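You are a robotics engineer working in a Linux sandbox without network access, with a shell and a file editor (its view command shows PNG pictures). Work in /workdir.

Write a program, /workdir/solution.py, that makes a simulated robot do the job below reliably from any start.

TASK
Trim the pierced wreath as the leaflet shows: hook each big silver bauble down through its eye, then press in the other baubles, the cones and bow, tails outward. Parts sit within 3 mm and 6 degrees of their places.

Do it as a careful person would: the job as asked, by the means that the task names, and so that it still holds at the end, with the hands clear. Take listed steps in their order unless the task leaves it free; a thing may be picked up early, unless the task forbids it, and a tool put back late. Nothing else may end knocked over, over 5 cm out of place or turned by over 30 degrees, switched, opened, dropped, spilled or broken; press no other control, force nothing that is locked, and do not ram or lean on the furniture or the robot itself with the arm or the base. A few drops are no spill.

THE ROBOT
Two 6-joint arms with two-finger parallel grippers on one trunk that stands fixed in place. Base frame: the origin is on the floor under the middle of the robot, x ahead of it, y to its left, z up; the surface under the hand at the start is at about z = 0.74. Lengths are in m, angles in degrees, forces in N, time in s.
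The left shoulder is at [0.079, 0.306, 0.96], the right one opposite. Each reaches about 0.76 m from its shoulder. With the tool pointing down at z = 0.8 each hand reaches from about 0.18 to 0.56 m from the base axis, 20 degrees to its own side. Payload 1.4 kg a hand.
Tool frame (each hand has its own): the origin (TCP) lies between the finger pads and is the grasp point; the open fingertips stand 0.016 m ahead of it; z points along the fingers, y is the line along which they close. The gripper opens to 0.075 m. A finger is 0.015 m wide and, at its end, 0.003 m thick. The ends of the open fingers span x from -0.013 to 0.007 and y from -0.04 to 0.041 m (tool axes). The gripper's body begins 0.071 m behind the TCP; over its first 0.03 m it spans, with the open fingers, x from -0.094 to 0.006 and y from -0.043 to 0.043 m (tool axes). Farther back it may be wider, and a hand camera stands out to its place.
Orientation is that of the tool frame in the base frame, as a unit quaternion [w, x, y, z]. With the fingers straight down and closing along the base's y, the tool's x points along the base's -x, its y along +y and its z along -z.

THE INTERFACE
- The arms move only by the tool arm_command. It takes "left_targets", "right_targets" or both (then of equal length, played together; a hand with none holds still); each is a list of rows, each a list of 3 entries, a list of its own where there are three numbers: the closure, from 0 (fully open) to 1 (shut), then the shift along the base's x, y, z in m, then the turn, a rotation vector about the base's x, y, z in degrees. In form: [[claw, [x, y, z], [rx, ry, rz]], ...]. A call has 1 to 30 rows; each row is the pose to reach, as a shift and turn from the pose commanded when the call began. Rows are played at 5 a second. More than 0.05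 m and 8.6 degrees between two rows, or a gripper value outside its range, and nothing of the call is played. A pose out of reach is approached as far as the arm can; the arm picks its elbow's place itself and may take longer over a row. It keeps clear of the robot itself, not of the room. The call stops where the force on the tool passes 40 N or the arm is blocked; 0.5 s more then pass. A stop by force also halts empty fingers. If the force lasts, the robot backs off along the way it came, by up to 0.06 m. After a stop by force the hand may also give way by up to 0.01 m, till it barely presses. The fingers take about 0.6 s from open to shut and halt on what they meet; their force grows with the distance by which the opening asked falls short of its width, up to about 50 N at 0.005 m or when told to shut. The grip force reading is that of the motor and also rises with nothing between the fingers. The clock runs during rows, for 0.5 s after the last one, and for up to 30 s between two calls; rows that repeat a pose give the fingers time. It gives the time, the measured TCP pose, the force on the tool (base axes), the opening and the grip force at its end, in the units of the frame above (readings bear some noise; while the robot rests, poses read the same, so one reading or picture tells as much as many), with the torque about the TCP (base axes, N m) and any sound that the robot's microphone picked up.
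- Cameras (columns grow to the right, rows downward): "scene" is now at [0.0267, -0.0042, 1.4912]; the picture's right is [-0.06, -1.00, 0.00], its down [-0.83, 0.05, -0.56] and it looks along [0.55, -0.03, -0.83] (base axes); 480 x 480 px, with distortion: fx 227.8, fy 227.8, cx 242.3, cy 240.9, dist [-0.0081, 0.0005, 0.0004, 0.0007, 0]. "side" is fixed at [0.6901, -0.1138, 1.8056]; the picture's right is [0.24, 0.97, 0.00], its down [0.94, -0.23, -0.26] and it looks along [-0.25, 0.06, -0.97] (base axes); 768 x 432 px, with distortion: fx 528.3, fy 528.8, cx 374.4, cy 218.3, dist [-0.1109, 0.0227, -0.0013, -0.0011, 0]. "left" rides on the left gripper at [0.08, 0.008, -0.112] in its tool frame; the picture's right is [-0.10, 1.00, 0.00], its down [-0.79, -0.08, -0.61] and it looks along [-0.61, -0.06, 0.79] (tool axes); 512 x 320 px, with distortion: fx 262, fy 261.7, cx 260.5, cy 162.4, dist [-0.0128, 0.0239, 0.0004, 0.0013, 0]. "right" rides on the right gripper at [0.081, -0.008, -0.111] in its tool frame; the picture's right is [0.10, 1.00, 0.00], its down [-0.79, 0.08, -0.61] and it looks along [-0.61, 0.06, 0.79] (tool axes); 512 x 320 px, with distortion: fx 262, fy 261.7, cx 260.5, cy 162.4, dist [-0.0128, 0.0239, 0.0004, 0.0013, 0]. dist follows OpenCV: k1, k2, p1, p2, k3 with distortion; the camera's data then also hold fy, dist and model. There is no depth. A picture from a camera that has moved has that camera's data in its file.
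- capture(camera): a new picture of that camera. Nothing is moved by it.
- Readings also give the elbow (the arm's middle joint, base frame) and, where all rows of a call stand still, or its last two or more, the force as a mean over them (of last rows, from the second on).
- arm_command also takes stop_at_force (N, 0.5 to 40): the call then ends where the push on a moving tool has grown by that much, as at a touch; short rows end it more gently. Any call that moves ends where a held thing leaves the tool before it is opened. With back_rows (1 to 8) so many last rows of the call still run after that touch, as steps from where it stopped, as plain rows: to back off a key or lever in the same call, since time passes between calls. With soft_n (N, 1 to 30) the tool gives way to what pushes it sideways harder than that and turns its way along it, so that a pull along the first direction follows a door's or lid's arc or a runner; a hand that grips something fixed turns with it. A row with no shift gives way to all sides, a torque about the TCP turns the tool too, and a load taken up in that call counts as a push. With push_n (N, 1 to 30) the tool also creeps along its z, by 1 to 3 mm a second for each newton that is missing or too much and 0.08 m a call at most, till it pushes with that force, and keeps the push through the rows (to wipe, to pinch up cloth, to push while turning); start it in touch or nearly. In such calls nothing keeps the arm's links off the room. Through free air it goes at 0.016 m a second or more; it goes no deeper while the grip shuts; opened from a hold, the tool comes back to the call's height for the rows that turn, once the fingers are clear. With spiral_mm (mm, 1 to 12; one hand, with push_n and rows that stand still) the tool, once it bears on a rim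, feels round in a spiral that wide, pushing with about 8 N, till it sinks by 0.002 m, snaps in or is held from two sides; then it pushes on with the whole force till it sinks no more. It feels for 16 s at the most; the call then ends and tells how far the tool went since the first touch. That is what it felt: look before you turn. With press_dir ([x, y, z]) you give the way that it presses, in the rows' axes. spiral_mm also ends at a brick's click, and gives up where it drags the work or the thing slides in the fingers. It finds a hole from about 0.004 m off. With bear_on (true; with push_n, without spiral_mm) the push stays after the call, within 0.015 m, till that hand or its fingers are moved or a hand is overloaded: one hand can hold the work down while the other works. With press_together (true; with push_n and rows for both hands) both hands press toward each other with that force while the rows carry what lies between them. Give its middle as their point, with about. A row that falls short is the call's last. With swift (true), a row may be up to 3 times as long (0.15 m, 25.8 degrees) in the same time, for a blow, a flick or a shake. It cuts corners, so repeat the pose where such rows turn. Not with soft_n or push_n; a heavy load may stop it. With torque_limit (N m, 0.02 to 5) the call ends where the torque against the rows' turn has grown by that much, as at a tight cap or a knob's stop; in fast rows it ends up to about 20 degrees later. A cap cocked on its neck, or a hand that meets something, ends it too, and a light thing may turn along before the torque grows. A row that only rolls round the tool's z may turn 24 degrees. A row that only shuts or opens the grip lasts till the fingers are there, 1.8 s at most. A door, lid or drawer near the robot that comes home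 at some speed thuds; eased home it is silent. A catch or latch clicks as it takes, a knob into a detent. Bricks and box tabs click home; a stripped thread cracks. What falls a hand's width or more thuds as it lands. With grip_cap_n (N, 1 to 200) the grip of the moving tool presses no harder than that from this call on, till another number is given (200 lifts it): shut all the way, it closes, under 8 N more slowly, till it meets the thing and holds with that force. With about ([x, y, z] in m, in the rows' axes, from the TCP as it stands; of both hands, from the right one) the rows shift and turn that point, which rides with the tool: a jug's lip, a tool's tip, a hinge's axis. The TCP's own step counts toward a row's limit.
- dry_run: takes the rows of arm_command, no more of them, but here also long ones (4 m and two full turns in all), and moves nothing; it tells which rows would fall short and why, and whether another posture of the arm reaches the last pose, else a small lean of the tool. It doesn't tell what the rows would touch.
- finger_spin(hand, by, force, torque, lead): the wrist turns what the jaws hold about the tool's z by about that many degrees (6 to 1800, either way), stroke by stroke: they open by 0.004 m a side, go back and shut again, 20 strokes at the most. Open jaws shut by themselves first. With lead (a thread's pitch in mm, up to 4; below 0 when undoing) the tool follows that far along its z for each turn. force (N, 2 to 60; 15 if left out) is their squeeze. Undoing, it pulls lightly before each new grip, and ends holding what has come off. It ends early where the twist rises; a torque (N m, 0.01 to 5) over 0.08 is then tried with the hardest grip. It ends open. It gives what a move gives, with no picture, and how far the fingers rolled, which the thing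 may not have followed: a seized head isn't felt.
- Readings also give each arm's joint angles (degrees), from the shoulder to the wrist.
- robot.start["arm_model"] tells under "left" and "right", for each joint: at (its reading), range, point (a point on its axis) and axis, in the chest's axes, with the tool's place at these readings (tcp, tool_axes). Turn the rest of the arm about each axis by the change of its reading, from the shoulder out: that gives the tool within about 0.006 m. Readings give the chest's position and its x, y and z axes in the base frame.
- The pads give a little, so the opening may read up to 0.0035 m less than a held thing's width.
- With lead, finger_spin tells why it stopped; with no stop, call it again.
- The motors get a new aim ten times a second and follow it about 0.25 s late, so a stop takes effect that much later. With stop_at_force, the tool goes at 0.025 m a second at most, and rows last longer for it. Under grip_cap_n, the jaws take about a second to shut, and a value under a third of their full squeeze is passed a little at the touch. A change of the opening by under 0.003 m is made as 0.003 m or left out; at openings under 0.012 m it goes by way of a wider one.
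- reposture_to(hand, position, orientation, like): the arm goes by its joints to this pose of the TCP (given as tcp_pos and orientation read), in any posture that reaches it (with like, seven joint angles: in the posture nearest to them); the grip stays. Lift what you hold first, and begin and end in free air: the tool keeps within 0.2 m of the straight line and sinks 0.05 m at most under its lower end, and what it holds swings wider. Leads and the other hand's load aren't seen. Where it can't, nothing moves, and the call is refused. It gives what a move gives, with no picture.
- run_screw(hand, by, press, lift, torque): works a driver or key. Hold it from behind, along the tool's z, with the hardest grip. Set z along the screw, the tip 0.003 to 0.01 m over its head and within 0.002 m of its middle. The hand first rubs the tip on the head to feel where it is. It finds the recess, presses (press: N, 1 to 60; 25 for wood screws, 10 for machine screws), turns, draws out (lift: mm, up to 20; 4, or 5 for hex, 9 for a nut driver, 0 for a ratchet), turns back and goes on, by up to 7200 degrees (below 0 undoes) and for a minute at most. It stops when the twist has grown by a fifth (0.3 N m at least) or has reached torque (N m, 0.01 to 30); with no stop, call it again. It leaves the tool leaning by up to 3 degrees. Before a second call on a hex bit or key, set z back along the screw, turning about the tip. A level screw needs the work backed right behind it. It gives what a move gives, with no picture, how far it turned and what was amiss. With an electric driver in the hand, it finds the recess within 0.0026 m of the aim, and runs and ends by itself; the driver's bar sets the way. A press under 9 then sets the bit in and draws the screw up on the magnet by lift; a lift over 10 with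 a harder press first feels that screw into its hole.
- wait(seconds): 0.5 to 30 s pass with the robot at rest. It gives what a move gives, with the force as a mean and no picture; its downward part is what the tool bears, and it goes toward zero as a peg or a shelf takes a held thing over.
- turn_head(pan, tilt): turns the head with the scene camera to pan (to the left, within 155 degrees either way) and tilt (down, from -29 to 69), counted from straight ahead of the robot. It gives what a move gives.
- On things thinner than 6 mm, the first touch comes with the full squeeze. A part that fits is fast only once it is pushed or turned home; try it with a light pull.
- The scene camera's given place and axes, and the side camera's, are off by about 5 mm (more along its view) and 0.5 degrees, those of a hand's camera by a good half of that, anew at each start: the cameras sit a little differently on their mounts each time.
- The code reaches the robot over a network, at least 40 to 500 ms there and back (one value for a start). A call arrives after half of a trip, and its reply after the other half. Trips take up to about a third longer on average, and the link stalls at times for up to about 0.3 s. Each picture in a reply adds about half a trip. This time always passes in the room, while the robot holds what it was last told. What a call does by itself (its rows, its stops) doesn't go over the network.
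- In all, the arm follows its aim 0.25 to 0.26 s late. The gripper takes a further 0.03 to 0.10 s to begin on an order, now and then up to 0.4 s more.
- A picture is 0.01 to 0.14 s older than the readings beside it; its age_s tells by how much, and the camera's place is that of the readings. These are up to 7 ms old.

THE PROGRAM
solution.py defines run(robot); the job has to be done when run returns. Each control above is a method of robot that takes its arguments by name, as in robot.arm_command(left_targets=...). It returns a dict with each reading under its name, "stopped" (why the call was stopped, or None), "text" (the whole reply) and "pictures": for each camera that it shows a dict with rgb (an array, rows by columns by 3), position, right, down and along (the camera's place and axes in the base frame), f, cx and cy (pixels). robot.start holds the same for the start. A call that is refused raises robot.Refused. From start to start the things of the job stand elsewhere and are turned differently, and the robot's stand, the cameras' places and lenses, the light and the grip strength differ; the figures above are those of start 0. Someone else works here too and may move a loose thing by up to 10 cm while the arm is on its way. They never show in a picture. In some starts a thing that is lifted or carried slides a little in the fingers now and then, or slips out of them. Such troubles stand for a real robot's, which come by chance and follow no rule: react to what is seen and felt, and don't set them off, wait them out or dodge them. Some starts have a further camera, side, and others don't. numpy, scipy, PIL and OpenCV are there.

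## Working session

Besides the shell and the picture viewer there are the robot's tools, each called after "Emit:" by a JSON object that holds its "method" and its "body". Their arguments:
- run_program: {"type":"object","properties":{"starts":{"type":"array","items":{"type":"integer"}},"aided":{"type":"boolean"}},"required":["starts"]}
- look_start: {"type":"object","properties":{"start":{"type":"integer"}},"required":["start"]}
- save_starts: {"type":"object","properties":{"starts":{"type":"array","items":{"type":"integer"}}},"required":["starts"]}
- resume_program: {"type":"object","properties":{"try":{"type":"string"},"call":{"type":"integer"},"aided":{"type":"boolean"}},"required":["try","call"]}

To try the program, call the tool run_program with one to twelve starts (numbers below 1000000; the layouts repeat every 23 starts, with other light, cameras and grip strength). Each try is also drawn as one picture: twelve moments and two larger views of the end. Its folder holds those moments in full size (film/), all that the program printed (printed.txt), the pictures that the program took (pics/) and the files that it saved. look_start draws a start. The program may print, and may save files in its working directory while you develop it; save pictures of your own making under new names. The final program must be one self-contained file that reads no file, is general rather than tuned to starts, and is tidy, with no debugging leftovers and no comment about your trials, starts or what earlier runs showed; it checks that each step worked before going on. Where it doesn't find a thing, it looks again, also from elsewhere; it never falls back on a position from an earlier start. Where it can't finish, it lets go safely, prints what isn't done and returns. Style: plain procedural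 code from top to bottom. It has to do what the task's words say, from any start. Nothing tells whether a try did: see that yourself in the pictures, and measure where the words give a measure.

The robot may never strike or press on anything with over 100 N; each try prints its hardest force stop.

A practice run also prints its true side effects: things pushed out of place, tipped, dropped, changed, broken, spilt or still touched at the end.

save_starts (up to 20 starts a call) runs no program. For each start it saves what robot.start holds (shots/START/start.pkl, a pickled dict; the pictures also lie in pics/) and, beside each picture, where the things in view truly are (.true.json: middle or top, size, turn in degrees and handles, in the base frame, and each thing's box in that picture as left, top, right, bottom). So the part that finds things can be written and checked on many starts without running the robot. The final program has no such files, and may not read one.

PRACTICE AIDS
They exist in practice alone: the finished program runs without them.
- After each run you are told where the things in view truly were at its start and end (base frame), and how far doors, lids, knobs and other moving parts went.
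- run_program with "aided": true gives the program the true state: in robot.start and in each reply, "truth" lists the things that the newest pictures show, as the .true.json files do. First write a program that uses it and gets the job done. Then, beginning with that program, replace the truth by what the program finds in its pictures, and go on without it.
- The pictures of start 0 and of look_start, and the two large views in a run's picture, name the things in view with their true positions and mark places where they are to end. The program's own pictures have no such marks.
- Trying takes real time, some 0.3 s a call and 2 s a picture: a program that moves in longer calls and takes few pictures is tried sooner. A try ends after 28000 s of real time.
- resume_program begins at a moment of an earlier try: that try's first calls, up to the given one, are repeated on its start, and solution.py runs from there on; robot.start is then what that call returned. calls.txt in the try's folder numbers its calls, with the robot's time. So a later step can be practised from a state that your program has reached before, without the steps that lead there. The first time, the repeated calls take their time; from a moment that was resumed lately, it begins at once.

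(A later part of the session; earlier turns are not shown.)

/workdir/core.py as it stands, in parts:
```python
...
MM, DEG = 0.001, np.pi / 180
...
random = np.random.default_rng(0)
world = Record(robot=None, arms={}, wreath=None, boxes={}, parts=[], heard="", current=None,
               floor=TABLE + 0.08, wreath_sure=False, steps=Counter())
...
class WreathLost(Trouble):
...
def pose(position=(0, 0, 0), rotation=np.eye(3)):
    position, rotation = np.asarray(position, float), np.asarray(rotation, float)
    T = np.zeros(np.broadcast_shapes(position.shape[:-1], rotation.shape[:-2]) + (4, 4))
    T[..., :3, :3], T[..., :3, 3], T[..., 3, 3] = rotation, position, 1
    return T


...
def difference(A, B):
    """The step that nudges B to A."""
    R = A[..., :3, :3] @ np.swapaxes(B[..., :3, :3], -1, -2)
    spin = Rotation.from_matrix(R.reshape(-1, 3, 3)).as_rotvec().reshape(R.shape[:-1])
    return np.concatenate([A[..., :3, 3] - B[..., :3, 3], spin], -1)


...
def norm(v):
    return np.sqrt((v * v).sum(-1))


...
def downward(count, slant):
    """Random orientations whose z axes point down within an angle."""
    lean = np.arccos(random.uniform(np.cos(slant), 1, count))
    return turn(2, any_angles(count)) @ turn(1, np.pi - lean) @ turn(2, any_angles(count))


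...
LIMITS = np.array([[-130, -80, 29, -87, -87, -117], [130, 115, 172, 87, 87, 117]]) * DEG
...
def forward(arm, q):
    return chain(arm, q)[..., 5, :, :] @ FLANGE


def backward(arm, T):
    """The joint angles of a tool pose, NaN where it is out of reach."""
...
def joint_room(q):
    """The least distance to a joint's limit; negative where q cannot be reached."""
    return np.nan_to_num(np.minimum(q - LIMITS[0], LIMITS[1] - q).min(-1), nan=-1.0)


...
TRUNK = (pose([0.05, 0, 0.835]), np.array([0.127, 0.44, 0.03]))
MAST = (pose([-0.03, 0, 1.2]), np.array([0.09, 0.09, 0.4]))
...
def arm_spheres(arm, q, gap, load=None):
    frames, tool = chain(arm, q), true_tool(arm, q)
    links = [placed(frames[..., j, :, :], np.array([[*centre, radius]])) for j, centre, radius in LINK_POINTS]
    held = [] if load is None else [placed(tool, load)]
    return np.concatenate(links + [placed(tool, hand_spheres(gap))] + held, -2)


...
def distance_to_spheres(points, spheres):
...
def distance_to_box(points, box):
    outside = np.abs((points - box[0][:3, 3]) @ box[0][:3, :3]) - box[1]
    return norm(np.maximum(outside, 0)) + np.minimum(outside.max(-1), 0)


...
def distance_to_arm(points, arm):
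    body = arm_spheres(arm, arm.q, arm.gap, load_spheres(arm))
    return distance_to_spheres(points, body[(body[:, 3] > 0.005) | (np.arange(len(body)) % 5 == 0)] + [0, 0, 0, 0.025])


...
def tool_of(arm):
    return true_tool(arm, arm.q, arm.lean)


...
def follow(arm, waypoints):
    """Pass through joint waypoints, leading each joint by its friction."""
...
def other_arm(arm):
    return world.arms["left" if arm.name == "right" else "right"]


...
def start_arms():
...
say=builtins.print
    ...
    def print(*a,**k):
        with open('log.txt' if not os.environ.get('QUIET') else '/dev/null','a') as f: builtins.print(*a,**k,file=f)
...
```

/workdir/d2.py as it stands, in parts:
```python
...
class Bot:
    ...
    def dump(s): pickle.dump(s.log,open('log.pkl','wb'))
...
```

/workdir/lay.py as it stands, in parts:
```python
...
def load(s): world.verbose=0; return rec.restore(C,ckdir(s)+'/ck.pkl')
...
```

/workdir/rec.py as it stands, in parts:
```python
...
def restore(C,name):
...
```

```bash
cd /workdir && python3 - <<'E'
import pickle,re
O=pickle.load(open('runs/039_start0/guard.pkl','rb'))
for q4,q5,t in O:
    if 'body' in t or q5 in(-85,25): print(q4,q5,t.replace('left hand would fall short: ','')[:150])
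E
```

```text
-85 -85 row 3, 12 (row 3: the arm is stretched; short by 0.148 m and 255.0 degrees; another posture of the arm reaches the last pose)
-85 25 every row is in reach
-65 -85 row 4, 5, 6, 10 (row 4: the arm is stretched; short by 0.089 m and 220.0 degrees; another posture of the arm reaches the last pose)
-65 25 every row is in reach
-45 -85 row 4, 8 (row 4: the arm is stretched; short by 0.085 m and 237.0 degrees; another posture of the arm reaches the last pose)
-45 25 every row is in reach
45 -85 every row is in reach
45 25 every row is in reach
55 -85 every row is in reach
55 25 every row is in reach
65 -85 every row is in reach
65 25 every row is in reach
72 -85 every row is in reach
72 25 every row is in reach
79 -85 every row is in reach
79 25 every row is in reach
85 -85 every row is in reach
85 25 every row is in reach
```

```bash
cd /workdir && cat > t44.py <<'E'
from dv import *
import glob,re
class R: n=0
world.robot=R()
for d in sorted(glob.glob('runs/03[78]_start*')):
    L=open(d+'/log.txt').read().splitlines(); seen_=set()
    for i,l in enumerate(L):
        if 'meet the' in l:
            m=next((m for x in L[i:] if (m:=re.search(r'STEP place \d+ n (\d+)',x))),None)
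            if not m or m.group(1) in seen_: continue
            seen_.add(m.group(1))
            try: rec.restore(C,f'{d}/ck_{m.group(1)}.pkl')
            except Exception as e: say(d,m.group(1),'no ck'); continue
            a=world.arms[l.split()[1]]; o=other_arm(a); s=arm_spheres(a,a.q,a.gap)
            say(d[5:],m.group(1),a.name,np.round(a.q/DEG),'other',np.round(o.q/DEG),'d %.3f'%(distance_to_arm(s[:,:3],o)-s[:,3]+.025).min(),'trunk %.3f'%(distance_to_box(s[:,:3],TRUNK)-s[:,3]).min(),l[-40:])
rec.restore(C,'runs/038_start0/ck_520.pkl')
for a in world.arms.values(): say(a.name,np.round(a.q/DEG),tool_of(a)[:3,3])
E
python3 t44.py 2>&1 | head -40; sed -n 205,220p runs/038_start0/calls.txt | head -3; grep -n "n 52[0-9]\|n=51[0-9]" runs/038_start0/log.txt | cut -c1-150; sed -n 518,530p runs/038_start0/calls.txt
```

```text
037_start22 1117 left [ 30.  37. 116.  77. -54.  93.] other [57. 62. 55. 57.  1. 39.] d 0.069 trunk 0.078  body; short by 0.034 m and 2.0 degrees)
037_start22 1262 left [ 16.  55.  79.  80. -43. -42.] other [58. 60. 59. 55.  2. 43.] d 0.089 trunk 0.131 s body; short by 0.01 m and 3.0 degrees)
037_start22 1311 left [  3.  43.  69.  82. -38. -92.] other [58. 61. 56. 58.  0. 41.] d 0.059 trunk 0.245  body; short by 0.017 m and 4.0 degrees)
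037_start22 1388 left [ 34.  46. 126.  82. -61.  92.] other [58. 59. 61. 53.  2. 42.] d 0.062 trunk 0.032  body; short by 0.011 m and 2.0 degrees)
runs/037_start22 1519 no ck
runs/038_start0 529 no ck
left [ -6.  25.  99.  58. -21.  91.] [0.4  0.16 0.89]
right [ 43.  47. 128. -72.  43.  95.] [0.38 0.11 0.85]
205 444.9 s arm_command
206 446.6 s arm_command
207 449.0 s arm_command
139:   at grip [ 0.55  0.8   1.32  0.23 -0.22  0.26] t=1091 n=514 tool [375.78 105.68 847.19] F [-1.2 -0.7 -0.4] gap 16.7 ['thud']
140:   closed on 7.9 t=1093 n=515 tool [375.68 105.84 847.57] F [ 0.1 -0.1  0.5] gap 6.8 ['thud']
141:      MOVED ['wreath', 'hook'] [0.383, 0.132, 0.842] 5.0 76 -> [0.419, 0.186, 0.821] -45.0 79 n 522
143:      MOVED ['wreath', 'hook'] [0.419, 0.186, 0.821] -45.0 79 -> [0.441, 0.194, 0.803] -56.0 77 n 523
144:      MOVED ['wreath', 'hook'] [0.441, 0.194, 0.803] -56.0 77 -> [0.442, 0.195, 0.765] -58.0 78 n 526
145:      MOVED ['wreath', 'hook'] [0.442, 0.195, 0.765] -58.0 78 -> [0.444, 0.192, 0.767] -60.0 78 n 527
146:      MOVED ['wreath', 'hook'] [0.444, 0.192, 0.767] -60.0 78 -> [0.457, 0.193, 0.744] -70.0 90 n 528
148:STEP place 4 n 529 t 1119
518 1098.0 s arm_command
519 1099.8 s arm_command
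520 1101.0 s wait
521 1104.8 s arm_command
522 1107.1 s arm_command
523 1109.3 s arm_command
524 1110.3 s arm_command
525 1111.4 s arm_command
526 1114.2 s arm_command
527 1115.8 s arm_command
528 1117.3 s arm_command
529 1118.8 s arm_command
530 1122.2 s arm_command
```

```bash
cd /workdir && cat > solution.py <<'E'
import sys,re; sys.path.insert(0,'/workdir')
from dv import *
def run(robot):
    world.robot=robot; start_arms(); a,b=world.arms['left'],world.arms['right']; out=[]
    follow(a,[np.array([35,-15,80,60,0,0])*DEG])
    def test(Q):
        rows=[[0,s[:3].tolist(),(s[3:]/DEG).tolist()] for s in difference(forward(a,Q),forward(a,a.aim))]
        try: t=robot.dry_run(left_targets=rows)['text']
        except robot.Refused as e: return -2
        m=re.search(r'\(row (\d+): ([^;)]*)',t)
        return -1 if not m else int(m.group(1))-1 if 'body' in m.group(2) else -2
    for k in range(10):
        T=pose(random.uniform([.26,-.1,.93],[.5,.15,1.0],(3000,3)))@downward(3000,80*DEG); q=backward(b,T)
        q=q[joint_room(q)>8*DEG]; s=arm_spheres(b,q,.075); q=q[((s[...,2]-s[...,3]).min(1)>.9)][0]
        follow(b,[np.r_[0,-10*DEG,70*DEG,0,0,q[5]],np.r_[q[0],-10*DEG,70*DEG,0,q[4:]],q]); c=tool_of(b)[:3,3]
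        T=pose(c+random.uniform([-.2,-.15,-.1],[.1,.1,.2],(6000,3)))@downward(6000,85*DEG); G=backward(a,T); ok=(joint_room(G)>4*DEG)&(norm(difference(T,forward(a,a.aim))[:,3:])<160*DEG)
        for g in G[ok][:45]:
            Q=np.linspace(a.aim,g,31)[1:]; i=test(Q)
            if i==-1: out.append((b.aim.copy(),g,0))
            if i>0:
                F=np.vstack([Q[:i][::-1][::2][::-1],np.linspace(Q[i-1],Q[i],9)[1:]]); j=test(F)
                if j>0: out+= [(b.aim.copy(),F[j-1],0),(b.aim.copy(),F[j],1)]
        follow(b,[np.r_[q[0],-10*DEG,70*DEG,0,q[4:]]])
    pickle.dump(out,open('guard.pkl','wb')); say(len(out),sum(o[2] for o in out))
E
```

```text
(no output)
```

Emit:
{"method": "run_program", "body": {"starts": [0]}}

```text
start 0: the program ran to its end; ended at 216 s after 499 calls; force stops 0; side effects: none; picture: runs/040_start0/film.png
truly, at the start (base frame, m): pierced wreath middle [0.517, -0.013, 0.756], turned -90.0 degrees; big eyed bauble middle [0.408, 0.32, 0.786], turned -151.0 degrees; big eyed bauble middle [0.483, 0.318, 0.786], turned -151.0 degrees; big eyed bauble middle [0.558, 0.316, 0.786], turned -151.0 degrees; beaded wreath hook middle [0.449, 0.187, 0.744], turned 105.0 degrees; capless red bauble middle [0.376, -0.241, 0.782], turned -93.0 degrees; capless gold bauble middle [0.372, -0.312, 0.782], turned -93.0 degrees; beaded wreath hook middle [0.655, 0.193, 0.744], turned -2.0 degrees; capless red bauble middle [0.438, -0.244, 0.782], turned -93.0 degrees; capless gold bauble middle [0.477, -0.416, 0.758], turned -30.0 degrees; beaded wreath hook middle [0.314, 0.227, 0.744], turned 78.0 degrees; capless red bauble middle [0.5, -0.247, 0.782], turned -93.0 degrees; capless gold bauble middle [0.587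, -0.402, 0.758], turned 52.0 degrees; stemmed pine cone middle [0.375, -0.427, 0.753], turned -61.0 degrees; stemmed pine cone middle [0.663, -0.216, 0.753], turned -175.0 degrees; velvet bow middle [0.603, -0.289, 0.77], turned -93.0 degrees
truly, at the end (base frame, m): pierced wreath middle [0.517, -0.013, 0.756], turned -90.0 degrees; big eyed bauble middle [0.408, 0.32, 0.786], turned -151.0 degrees; big eyed bauble middle [0.483, 0.318, 0.786], turned -151.0 degrees; big eyed bauble middle [0.558, 0.316, 0.786], turned -151.0 degrees; beaded wreath hook middle [0.449, 0.187, 0.744], turned 105.0 degrees; capless red bauble middle [0.376, -0.241, 0.782], turned -93.0 degrees; capless gold bauble middle [0.372, -0.312, 0.782], turned -93.0 degrees; beaded wreath hook middle [0.655, 0.193, 0.744], turned -2.0 degrees; capless red bauble middle [0.438, -0.244, 0.782], turned -93.0 degrees; capless gold bauble middle [0.477, -0.416, 0.758], turned -30.0 degrees; beaded wreath hook middle [0.314, 0.227, 0.744], turned 78.0 degrees; capless red bauble middle [0.5, -0.247, 0.782], turned -93.0 degrees; capless gold bauble middle [0.587, -0.402, 0.758], turned 52.0 degrees; stemmed pine cone middle [0.375, -0.427, 0.753], turned -61.0 degrees; stemmed pine cone middle [0.663, -0.216, 0.753], turned -175.0 degrees; velvet bow middle [0.603, -0.289, 0.77], turned -93.0 degrees
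204 4
```

```bash
cd /workdir && cat > t45.py <<'E'
from t18 import *
O=pickle.load(open('runs/040_start0/guard.pkl','rb')); a,b=world.arms['left'],world.arms['right']
for x in (a,b): x.errors=x.errors*0
def d(qa,qb):
    A,B=arm_spheres(a,qa,.075),arm_spheres(b,qb,.075); D=norm(A[:,None,:3]-B[:,:3])-A[:,None,3]-B[:,3]
    return [round(D[i,j].min()*1e3) for i in (slice(0,6),slice(6,None)) for j in (slice(0,6),slice(6,None))]
R=np.array([d(qa,qb)+[l] for qb,qa,l in O])
say(np.percentile(R[R[:,4]==0,:4].min(1),[0,5,10,25,50,75]))
for (qb,qa,l),r in zip(O,R):
    if l: say(np.round(qa/DEG),np.round(qb/DEG),r,forward(a,qa)[:3,3])
say(R[np.argsort(R[:,:4].min(1))[:15]])
E
python3 t45.py; python3 - <<'E'
import pickle
s=pickle.load(open('/workdir/shots/0/start.pkl','rb')); print(s['arm_model']['left'])
E
```

```text
[-28.  -19.1 -13.   -3.   17.   49. ]
[  4. -26. 140.  69. -40. -42.] [ 80.  26.  87.  42. -41.  38.] [ 71  79  53 -10   1] [0.18 0.22 0.94]
[-43. -40. 143.  40.   2.   4.] [48. 26. 85. 52. 31. 58.] [117  96 110  16   1] [0.21 0.16 0.95]
[-43. -33. 154.  34.  -5.  69.] [48. 26. 85. 52. 31. 58.] [112  45 140  52   1] [0.17 0.12 0.89]
[-84.  35. 100.  46.  65. -44.] [ 10.  11. 131. -18.  61. -60.] [165 109 147  60   1] [ 0.26 -0.03  0.93]
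[[100  41  70 -28   0]
 [ 72  50  28 -28   0]
 [106  49  52 -28   0]
 [ 79  28  -5 -27   0]
 [ 71  -3  77 -26   0]
 [ 44  48  44 -25   0]
 [ 84  11  65 -24   0]
 [ 11  48   4 -24   0]
 [ -6  33  14 -23   0]
 [110  37  39 -21   0]
 [ 69  71  10 -19   0]
 [ 77  42  35 -19   0]
 [ 51   1  70 -17   0]
 [ 29 -16  52 -10   0]
 [ 41  81  -4 -15   0]]
{'at': [-18.11, 7.32, 0.0, 101.34, 72.4, 90.55, -17.56], 'range': [[-148.0, 173.0], [-88.0, 118.0], [0.0, 0.0], [2.0, 175.0], [-88.0, 88.0], [2.0, 178.0], [-118.0, 118.0]], 'point': [[0.06, 0.3, -0.0409], [0.079, 0.3062, 0.0], [0.079, 0.3062, 0.0], [0.111, 0.3166, 0.2619], [0.3498, 0.3948, 0.2403], [0.3861, 0.4066, 0.1656], [0.3478, 0.3945, 0.131]], 'axis': [[0.0, 0.0, -1.0], [-0.3108, 0.9505, 0.0], [0.0, 0.0, 0.0], [-0.3108, 0.9505, 0.0], [-0.3108, 0.9505, 0.0], [0.9503, 0.3108, -0.0185], [0.0206, -0.0033, 0.9998]], 'slides': [False, False, False, False, False, False, False], 'tcp': [0.3011, 0.3945, 0.001], 'tool_axes': [[-0.9997, -0.0095, 0.0205], [-0.0094, 1.0, 0.0035], [-0.0206, 0.0033, -0.9998]]}
```

```bash
cd /workdir && cat > solution.py <<'E'
import sys,re; sys.path.insert(0,'/workdir')
from dv import *
def run(robot):
    world.robot=robot; start_arms(); a,b=world.arms['left'],world.arms['right']; out=[]
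    def test(qa,qb):
        R={x.name+'_targets':[[0,s[:3].tolist(),(s[3:]/DEG).tolist()] for s in difference(forward(x,np.linspace(x.aim,q,13)[1:]),forward(x,x.aim))] for x,q in ((a,qa),(b,qb))}
        try: return robot.dry_run(**R)['text']
        except robot.Refused as e: return 'REF'+str(e)
    cases=[([30,37,116,77,-54,93],[57,62,55,57,1,39],0),([16,55,79,80,-43,-42],[58,60,59,55,2,43],0),([3,43,69,82,-38,-92],[58,61,56,58,0,41],0),([34,46,126,82,-61,92],[58,59,61,53,2,42],0),([-6,25,99,58,-21,91],[50,62,110,-80,43,95],1)]
    for k,(qa,qb,w) in enumerate(cases):
        for n in range(25):
            q=np.array([qa,qb],float); q[w]=np.clip(q[w]+random.uniform(-14,14,6),*(LIMITS/DEG)); q*=DEG; t=test(*q); p=q.copy(); p[1-w]=(a,b)[1-w].aim
            out.append((k,q,t,test(*p)))
    pickle.dump(out,open('guard.pkl','wb'))
E
```

```text
(no output)
```

Emit:
{"method": "run_program", "body": {"starts": [0]}}

```text
start 0: the program ran to its end; ended at 33 s after 250 calls; force stops 0; side effects: none; picture: runs/041_start0/film.png
truly, at the start (base frame, m): pierced wreath middle [0.517, -0.013, 0.756], turned -90.0 degrees; big eyed bauble middle [0.408, 0.32, 0.786], turned -151.0 degrees; big eyed bauble middle [0.483, 0.318, 0.786], turned -151.0 degrees; big eyed bauble middle [0.558, 0.316, 0.786], turned -151.0 degrees; beaded wreath hook middle [0.449, 0.187, 0.744], turned 105.0 degrees; capless red bauble middle [0.376, -0.241, 0.782], turned -93.0 degrees; capless gold bauble middle [0.372, -0.312, 0.782], turned -93.0 degrees; beaded wreath hook middle [0.655, 0.193, 0.744], turned -2.0 degrees; capless red bauble middle [0.438, -0.244, 0.782], turned -93.0 degrees; capless gold bauble middle [0.477, -0.416, 0.758], turned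 -30.0 degrees; beaded wreath hook middle [0.314, 0.227, 0.744], turned 78.0 degrees; capless red bauble middle [0.5, -0.247, 0.782], turned -93.0 degrees; capless gold bauble middle [0.587, -0.402, 0.758], turned 52.0 degrees; stemmed pine cone middle [0.375, -0.427, 0.753], turned -61.0 degrees; stemmed pine cone middle [0.663, -0.216, 0.753], turned -175.0 degrees; velvet bow middle [0.603, -0.289, 0.77], turned -93.0 degrees
truly, at the end (base frame, m): pierced wreath middle [0.517, -0.013, 0.756], turned -90.0 degrees; big eyed bauble middle [0.408, 0.32, 0.786], turned -151.0 degrees; big eyed bauble middle [0.483, 0.318, 0.786], turned -151.0 degrees; big eyed bauble middle [0.558, 0.316, 0.786], turned -151.0 degrees; beaded wreath hook middle [0.449, 0.187, 0.744], turned 105.0 degrees; capless red bauble middle [0.376, -0.241, 0.782], turned -93.0 degrees; capless gold bauble middle [0.372, -0.312, 0.782], turned -93.0 degrees; beaded wreath hook middle [0.655, 0.193, 0.744], turned -2.0 degrees; capless red bauble middle [0.438, -0.244, 0.782], turned -93.0 degrees; capless gold bauble middle [0.477, -0.416, 0.758], turned -30.0 degrees; beaded wreath hook middle [0.314, 0.227, 0.744], turned 78.0 degrees; capless red bauble middle [0.5, -0.247, 0.782], turned -93.0 degrees; capless gold bauble middle [0.587, -0.402, 0.758], turned 52.0 degrees; stemmed pine cone middle [0.375, -0.427, 0.753], turned -61.0 degrees; stemmed pine cone middle [0.663, -0.216, 0.753], turned -175.0 degrees; velvet bow middle [0.603, -0.289, 0.77], turned -93.0 degrees
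```

```bash
cd /workdir && python3 - <<'E'
import pickle,re,numpy as np
O=pickle.load(open('runs/041_start0/guard.pkl','rb'))
f=lambda t:re.sub(r'hand would fall short: |the arm |; another.*|short by| degrees','',t)[:70]
for k,q,t,u in O:
    if 'every' not in t or 'every' not in u: print(k,np.round(np.degrees(q[int(k==4)])),f(t),'|',f(u)[:40])
E
```

```text
1 [  4.  43.  89.  84. -43. -51.] right row 12 (row 12: would meet the other arm;  0.014 m and 3.0 | every row is in reach
2 [ -7.  38.  75.  87. -42. -99.] left row 11, 12 (row 11: would meet the other arm;  0.009 m and 3.0
ri | every row is in reach
2 [ -4.  50.  73.  87. -50. -96.] left row 11, 12 (row 11: would meet the other arm;  0.023 m and 7.0
ri | every row is in reach
2 [ -8.  29.  64.  87. -45. -83.] left row 11, 12 (row 11: would meet the other arm;  0.01 m and 3.0
rig | every row is in reach
2 [ -6.  45.  82.  87. -25. -90.] right row 12 (row 12: would meet the other arm;  0.035 m and 7.0 | every row is in reach
3 [ 40.  56. 131.  78. -59.  94.] left row 12 (row 12: joint 3 at its end (1 is at the shoulder);  0.004 | left row 12 (row 12: joint 3 at its end 
3 [ 35.  49. 129.  79. -59. 106.] left row 12 (row 12: joint 3 at its end (1 is at the shoulder);  0.003 | left row 12 (row 12: joint 3 at its end 
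3 [ 37.  46. 135.  86. -68. 104.] left row 11, 12 (row 11: joint 4 at its end (1 is at the shoulder);  0 | left row 11, 12 (row 11: joint 4 at its 
3 [ 40.  46. 140.  87. -52.  85.] left row 11, 12 (row 11: would meet the robot's body;  0.002 m and 5.0 | left row 11, 12 (row 11: would meet the 
3 [ 39.  48. 130.  87. -70.  82.] left row 12 (row 12: joint 4 at its end (1 is at the shoulder);  0.015 | left row 12 (row 12: joint 4 at its end 
3 [ 46.  44. 123.  85. -56.  96.] left row 12 (row 12: joint 4 at its end (1 is at the shoulder);  0.012 | left row 12 (row 12: joint 4 at its end 
3 [ 22.  41. 138.  81. -50.  91.] left row 12 (row 12: would meet the robot's body;  0.003 m and 6.0; no | left row 12 (row 12: would meet the robo
4 [ 39.  67.  96. -87.  41.  92.] right row 12 (row 12: would meet the other arm;  0.033 m and 284.0 | right row 12 (row 12: is stretched;  0.0
4 [ 57.  53. 115. -84.  55. 102.] right row 11 (row 11: can't take that pose from this posture;  0.034 m | right row 11 (row 11: can't take that po
4 [ 44.  74.  97. -87.  36. 101.] right row 12 (row 12: would meet the other arm;  0.035 m and 271.0 | right row 12 (row 12: is stretched;  0.0
4 [ 59.  61. 121. -77.  51.  86.] right row 12 (row 12: would meet the robot's body;  0.033 m and 228.0 | right row 12 (row 12: would meet the rob
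4 [ 45.  59. 110. -81.  52.  86.] right row 12 (row 12: would meet the other arm;  0.034 m and 272.0 | right row 12 (row 12: can't take that po
4 [ 60.  73.  98. -87.  37.  92.] right row 12 (row 12: is stretched;  0.036 m and 228.0 | right row 12 (row 12: is stretched;  0.0
4 [ 63.  50. 118. -81.  33.  91.] right row 12 (row 12: can't take that pose from this posture;  0.035 m | right row 12 (row 12: can't take that po
4 [ 47.  55. 104. -82.  56.  94.] right row 11 (row 11: would meet the other arm;  0.034 m and 267.0 | right row 11 (row 11: is stretched;  0.0
4 [ 63.  49.  98. -87.  48.  87.] right row 11 (row 11: would meet the other arm;  0.048 m and 272.0 | right row 11 (row 11: is stretched;  0.0
4 [ 52.  70. 105. -87.  49.  94.] right row 12 (row 12: would meet the other arm;  0.032 m and 218.0 | right row 12 (row 12: can't take that po
4 [ 40.  50. 117. -70.  54.  95.] right row 12 (row 12: would meet the other arm;  0.029 m and 263.0 | right row 12 (row 12: can't take that po
4 [ 57.  60. 124. -82.  52.  81.] right row 12 (row 12: would meet the robot's body;  0.033 m and 230.0 | right row 12 (row 12: would meet the rob
4 [ 56.  59. 110. -87.  55.  87.] right row 11 (row 11: can't take that pose from this posture;  0.033 m | right row 11 (row 11: can't take that po
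4 [ 52.  65. 120. -81.  52.  96.] right row 12 (row 12: would meet the other arm;  0.03 m and 225.0 | right row 12 (row 12: can't take that po
4 [ 63.  68. 122. -68.  51.  84.] right row 12 (row 12: would meet the robot's body;  0.036 m and 12.0;  | right row 12 (row 12: would meet the rob
4 [ 60.  52. 110. -83.  51.  94.] right row 11 (row 11: can't take that pose from this posture;  0.037 m | right row 11 (row 11: can't take that po
4 [ 56.  64. 123. -82.  57.  93.] right row 12 (row 12: would meet the robot's body;  0.047 m and 320.0 | right row 12 (row 12: would meet the rob
```

```bash
cd /workdir && cat > solution.py <<'E'
import sys,re; sys.path.insert(0,'/workdir')
from dv import *
def run(robot):
    world.robot=robot; start_arms(); a,b=world.arms['left'],world.arms['right']; out=[]
    for x in (a,b): x.errors=x.errors*0
    rows=lambda x,Q:[[0,s[:3].tolist(),(s[3:]/DEG).tolist()] for s in difference(forward(x,Q),forward(x,x.aim))]
    def test(Qa,Qb):
        try: t=robot.dry_run(left_targets=rows(a,Qa),right_targets=rows(b,Qb))['text']
        except robot.Refused as e: return None
        m=[(int(i)-1,w) for i,w in re.findall(r'\(row (\d+): ([^;)]*)',t)]
        return min(m) if m else (-1,'')
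    def sample(x,lo,hi):
        T=pose(random.uniform(lo,hi,(30000,3)))@downward(30000,95*DEG); q=backward(x,T)
        q=q[(joint_room(q)>3*DEG)&(norm(difference(T,forward(x,x.aim))[:,3:])<150*DEG)]; s=arm_spheres(x,q,.075)
        return q[(s[...,2]-s[...,3]).min(1)>.74],s[(s[...,2]-s[...,3]).min(1)>.74]
    def probe(ga,gb,tag):
        Qa=np.linspace(a.aim,ga,31)[1:]; Qb=np.vstack([np.linspace(b.aim,gb,11)[1:],[gb]*20]); r=test(Qa,Qb)
        if r and r[0]<0: out.append((tag,ga,gb,''))
        elif r and r[0]>10: out.extend([(tag,Qa[r[0]-1],gb,''),(tag,Qa[r[0]],gb,r[1])])
    G,s=sample(a,[.08,-.2,.75],[.45,.5,1.0]); d=(np.minimum(distance_to_box(s[...,:3],TRUNK),distance_to_box(s[...,:3],MAST))-s[...,3]).min(1)
    for g in G[(d<.03)&(d>-.03)][:300]: probe(g,b.aim,'body')
    G,s=sample(a,[.25,-.2,.78],[.55,.25,1.0]); H,u=sample(b,[.25,-.2,.78],[.55,.25,1.0]); n=0
    for g,h,p,q in zip(G,H,s,u):
        if (distance_to_spheres(p[:,:3],q)-p[:,3]).min()<.02 and n<300: probe(g,h,'arm'); n+=1
    pickle.dump(out,open('guard.pkl','wb'))
E
```

```text
(no output)
```

Emit:
{"method": "run_program", "body": {"starts": [0]}}

```text
start 0: the program ran to its end; ended at 81 s after 600 calls; force stops 0; side effects: none; picture: runs/042_start0/film.png
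truly, at the start (base frame, m): pierced wreath middle [0.517, -0.013, 0.756], turned -90.0 degrees; big eyed bauble middle [0.408, 0.32, 0.786], turned -151.0 degrees; big eyed bauble middle [0.483, 0.318, 0.786], turned -151.0 degrees; big eyed bauble middle [0.558, 0.316, 0.786], turned -151.0 degrees; beaded wreath hook middle [0.449, 0.187, 0.744], turned 105.0 degrees; capless red bauble middle [0.376, -0.241, 0.782], turned -93.0 degrees; capless gold bauble middle [0.372, -0.312, 0.782], turned -93.0 degrees; beaded wreath hook middle [0.655, 0.193, 0.744], turned -2.0 degrees; capless red bauble middle [0.438, -0.244, 0.782], turned -93.0 degrees; capless gold bauble middle [0.477, -0.416, 0.758], turned -30.0 degrees; beaded wreath hook middle [0.314, 0.227, 0.744], turned 78.0 degrees; capless red bauble middle [0.5, -0.247, 0.782], turned -93.0 degrees; capless gold bauble middle [0.587, -0.402, 0.758], turned 52.0 degrees; stemmed pine cone middle [0.375, -0.427, 0.753], turned -61.0 degrees; stemmed pine cone middle [0.663, -0.216, 0.753], turned -175.0 degrees; velvet bow middle [0.603, -0.289, 0.77], turned -93.0 degrees
truly, at the end (base frame, m): pierced wreath middle [0.517, -0.013, 0.756], turned -90.0 degrees; big eyed bauble middle [0.408, 0.32, 0.786], turned -151.0 degrees; big eyed bauble middle [0.483, 0.318, 0.786], turned -151.0 degrees; big eyed bauble middle [0.558, 0.316, 0.786], turned -151.0 degrees; beaded wreath hook middle [0.449, 0.187, 0.744], turned 105.0 degrees; capless red bauble middle [0.376, -0.241, 0.782], turned -93.0 degrees; capless gold bauble middle [0.372, -0.312, 0.782], turned -93.0 degrees; beaded wreath hook middle [0.655, 0.193, 0.744], turned -2.0 degrees; capless red bauble middle [0.438, -0.244, 0.782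], turned -93.0 degrees; capless gold bauble middle [0.477, -0.416, 0.758], turned -30.0 degrees; beaded wreath hook middle [0.314, 0.227, 0.744], turned 78.0 degrees; capless red bauble middle [0.5, -0.247, 0.782], turned -93.0 degrees; capless gold bauble middle [0.587, -0.402, 0.758], turned 52.0 degrees; stemmed pine cone middle [0.375, -0.427, 0.753], turned -61.0 degrees; stemmed pine cone middle [0.663, -0.216, 0.753], turned -175.0 degrees; velvet bow middle [0.603, -0.289, 0.77], turned -93.0 degrees
```

```bash
cd /workdir && cat > t45.py <<'E'
from t18 import *
O=pickle.load(open('runs/042_start0/guard.pkl','rb')); a,b=world.arms['left'],world.arms['right']
for x in (a,b): x.errors=x.errors*0
say(Counter((o[0],o[3]) for o in O))
nf=2*len(FINGER_POINTS); groups=[slice(0,3),slice(3,6),slice(6,6+nf),slice(6+nf,6+nf+33),slice(6+nf+33,None)]
for want in ('body',''):
    R=[]
    for tag,qa,qb,w in O:
        if tag=='body' and (want in w if want else not w):
            s=arm_spheres(a,qa,.075); R.append([[(distance_to_box(s[g,:3],B)-s[g,3]).min()*1e3 for g in groups] for B in (TRUNK,MAST)])
    R=np.array(R).reshape(len(R),-1); say(want,len(R),'min',np.percentile(R.min(1),[0,10,25,50,75,90,100]))
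    if want: say(np.round(R[np.argsort(-R.min(1))[:14]]))
for want in ('other',''):
    R=[]
    for tag,qa,qb,w in O:
        if tag=='arm' and (want in w if want else not w):
            A,B=arm_spheres(a,qa,.075),arm_spheres(b,qb,.075); D=norm(A[:,None,:3]-B[:,:3])-A[:,None,3]-B[:,3]
            R.append([min(D[i,j].min(),D[j,i].min())*1e3 for i,j in itertools.combinations_with_replacement((slice(0,6),slice(6,6+nf),slice(6+nf,None)),2)])
    R=np.array(R); say(want,len(R),'min',np.percentile(R.min(1),[0,10,25,50,75,90,100]))
    if want: say(np.round(R[np.argsort(-R.min(1))[:12]]))
E
python3 t45.py
```

```text
Counter({('body', ''): 300, ('arm', ''): 287, ('arm', 'the arm would meet the other arm'): 205, ('body', "the arm would meet the robot's body"): 98, ('body', 'the arm would meet the other arm'): 16, ('arm', "the arm can't take that pose from this posture"): 1, ('arm', "the arm would meet the robot's body"): 1})
body 98 min [-26.52 -22.52 -17.83 -11.86  -5.02  24.51  62.  ]
[[253. 225.  62. 125. 143. 127. 210. 205. 218. 177.]
 [225. 226.  73. 128. 112.  59. 216. 275. 263. 230.]
 [187. 213.  55. 109.  96. 185. 140. 135. 144. 187.]
 [280. 162.  49.  92. 175. 108. 326. 244. 266. 213.]
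 [274. 201.  42. 108. 132.  69. 294. 289. 298. 230.]
 [167. 231.  63. 130. 141.  37. 170. 210. 205. 120.]
 [275. 190.  47.  97.  93. 133. 126.  35.  78. 143.]
 [282. 199.  33. 104. 149. 152. 221. 177. 193. 171.]
 [246. 110.  26.  44. 147. 168. 368. 226. 270. 238.]
 [253. 151.  25.  58.  60.  87. 325. 325. 331. 255.]
 [207. 200.  54. 112.  98.  25. 210. 182. 202. 230.]
 [267. 176.  19.  91. 126. 131. 222. 186. 205. 259.]
 [231. 114.  18.  41. 135. 182. 327. 191. 238. 195.]
 [263. 148.  18.  72. 150. 128. 358. 285. 303. 229.]]
 300 min [-28.63 -12.49  -7.09   2.65  17.92  28.02  96.07]
other 205 min [-42.6  -30.04 -21.61 -14.56  -8.86  -4.18  19.05]
[[ 19.  71.  87. 140. 105. 126.]
 [ 18.  20.  37. 123.  36.  96.]
 [116.  12.  44. 134.  26.  40.]
 [ 47.  71.  82.  77.   9.  54.]
 [  4.  98.  73. 230. 159. 172.]
 [ 32.   1.  16. 154.  72. 101.]
 [ 76.   0.  25. 139.  51.  81.]
 [111.  92.   0.  87.  95.  39.]
 [ 89.  -1.   8. 131.  36.  60.]
 [ 71.  -1.   9.  44.  11.  69.]
 [112.  -2.  44. 118.   7.  29.]
 [ 56.  -2.  13. 114.  37.  56.]]
 287 min [-35.23 -21.29 -13.79  -3.31   3.69   9.02  23.7 ]
```

```bash
cd /workdir && cat > t45.py <<'E'
from t18 import *
O=pickle.load(open('runs/042_start0/guard.pkl','rb')); a,b=world.arms['left'],world.arms['right']
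for x in (a,b): x.errors=x.errors*0
free=np.array([qa for tag,qa,qb,w in O if not w]); F=arm_spheres(a,free,.075)[:,6:].reshape(-1,4)
for tag,qa,qb,w in O:
    if 'body' in w:
        s=arm_spheres(a,qa,.075); d=min((distance_to_box(s[:,:3],B)-s[:,3]).min() for B in (TRUNK,MAST))
        if d>-.004: say(np.round(qa/DEG),np.round(forward(a,qa)[:3,3],3),np.round(forward(a,qa)[:3,2],2),'d %.0f'%(d*1e3),'to own foot %.0f'%((norm(s[6:,:2]-a.shoulder[:2])-s[6:,3]).min()*1e3))
say(np.sort([(norm(s[6:,:2]-a.shoulder[:2])-s[6:,3]).min()*1e3 for s in arm_spheres(a,free,.075)])[:20].round())
E
python3 t45.py
```

```text
[ 37.   4. 134.  80. -14. -56.] [0.13 0.34 0.91] [-0.32 -0.55 -0.77] d 2 to own foot 50
[ 50.  -1. 135.  78. -15.  -9.] [0.14 0.33 0.92] [-0.13 -0.56 -0.82] d 26 to own foot 40
[-31. -57. 150.  47.   5. -17.] [0.22 0.24 0.94] [ 0.6  -0.25 -0.76] d 55 to own foot 24
[ 64. -10. 143.  76. -48. -61.] [0.18 0.33 0.92] [ 0.54 -0.61 -0.59] d 15 to own foot 39
[ 80. -11. 135.  79. -20. -70.] [0.09 0.39 0.91] [ 0.27 -0.43 -0.86] d 13 to own foot 60
[-71.  10. 133.  76.  12. -11.] [0.13 0.24 0.9 ] [-0.    0.65 -0.76] d 9 to own foot 56
[ 71. -11. 137.  70. -18.  -2.] [0.14 0.37 0.91] [ 0.2  -0.35 -0.91] d 18 to own foot 25
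[-35. -26. 141.  49. -48. -20.] [0.13 0.11 0.95] [-0.26 -0.72 -0.64] d 35 to own foot 51
[  2. -24. 137.  64. -13.   3.] [0.19 0.27 0.92] [ 0.06 -0.22 -0.97] d 33 to own foot 20
[ 23.   8. 134.  79.  -9.  39.] [0.15 0.28 0.91] [-0.54 -0.4  -0.74] d 18 to own foot 46
[ 60.  28. 124.  56. -14. -10.] [0.17 0.42 0.81] [-0.03 -0.51 -0.86] d -0 to own foot 121
[ 12. -36. 138.  60. -10.   3.] [0.21 0.3  0.94] [ 0.35 -0.11 -0.93] d 62 to own foot 13
[ 88. -20. 146.  47. -43. -29.] [0.16 0.45 0.9 ] [ 0.68  0.07 -0.73] d 25 to own foot 46
[ 34. -10. 138.  76. -19. -69.] [0.14 0.34 0.9 ] [-0.13 -0.48 -0.87] d 0 to own foot 57
[ 54. -17. 135.  77.  -8.  43.] [0.16 0.34 0.93] [-0.04 -0.29 -0.96] d 49 to own foot 57
[ 57. -42. 151.  42.  -1. -21.] [0.15 0.45 0.9 ] [ 0.29  0.4  -0.87] d 15 to own foot 38
[ 45. -51. 145.  74. -39. -50.] [0.17 0.3  0.94] [ 0.55 -0.33 -0.76] d 25 to own foot 26
[ 57. -28. 137.  59. -25. -12.] [0.2  0.39 0.94] [ 0.46 -0.08 -0.89] d 42 to own foot 27
[ 36.   0. 134.  70. -30. -10.] [0.19 0.3  0.91] [ 0.01 -0.62 -0.78] d 10 to own foot 49
[ 33. -62. 142.  73.  -5.  24.] [0.15 0.33 0.96] [ 0.43  0.19 -0.88] d 37 to own foot 14
[ 76.  40. 121.  79. -31.  94.] [0.22 0.42 0.85] [ 0.31 -0.85 -0.43] d 5 to own foot 119
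[ 37.  -4. 137.  62.  -0.  12.] [0.16 0.36 0.88] [-0.21 -0.16 -0.96] d -3 to own foot 48
[ 12. -31. 143.  69. -13. -47.] [0.16 0.32 0.91] [ 0.02 -0.23 -0.97] d 19 to own foot 53
[ 35. -45. 143.  47.  -4. -11.] [0.21 0.4  0.95] [ 0.51  0.27 -0.81] d 59 to own foot 29
[ 2. 18. 20. 25. 26. 28. 32. 32. 33. 33. 35. 40. 43. 45. 45. 46. 46. 48. 50. 51.]
```

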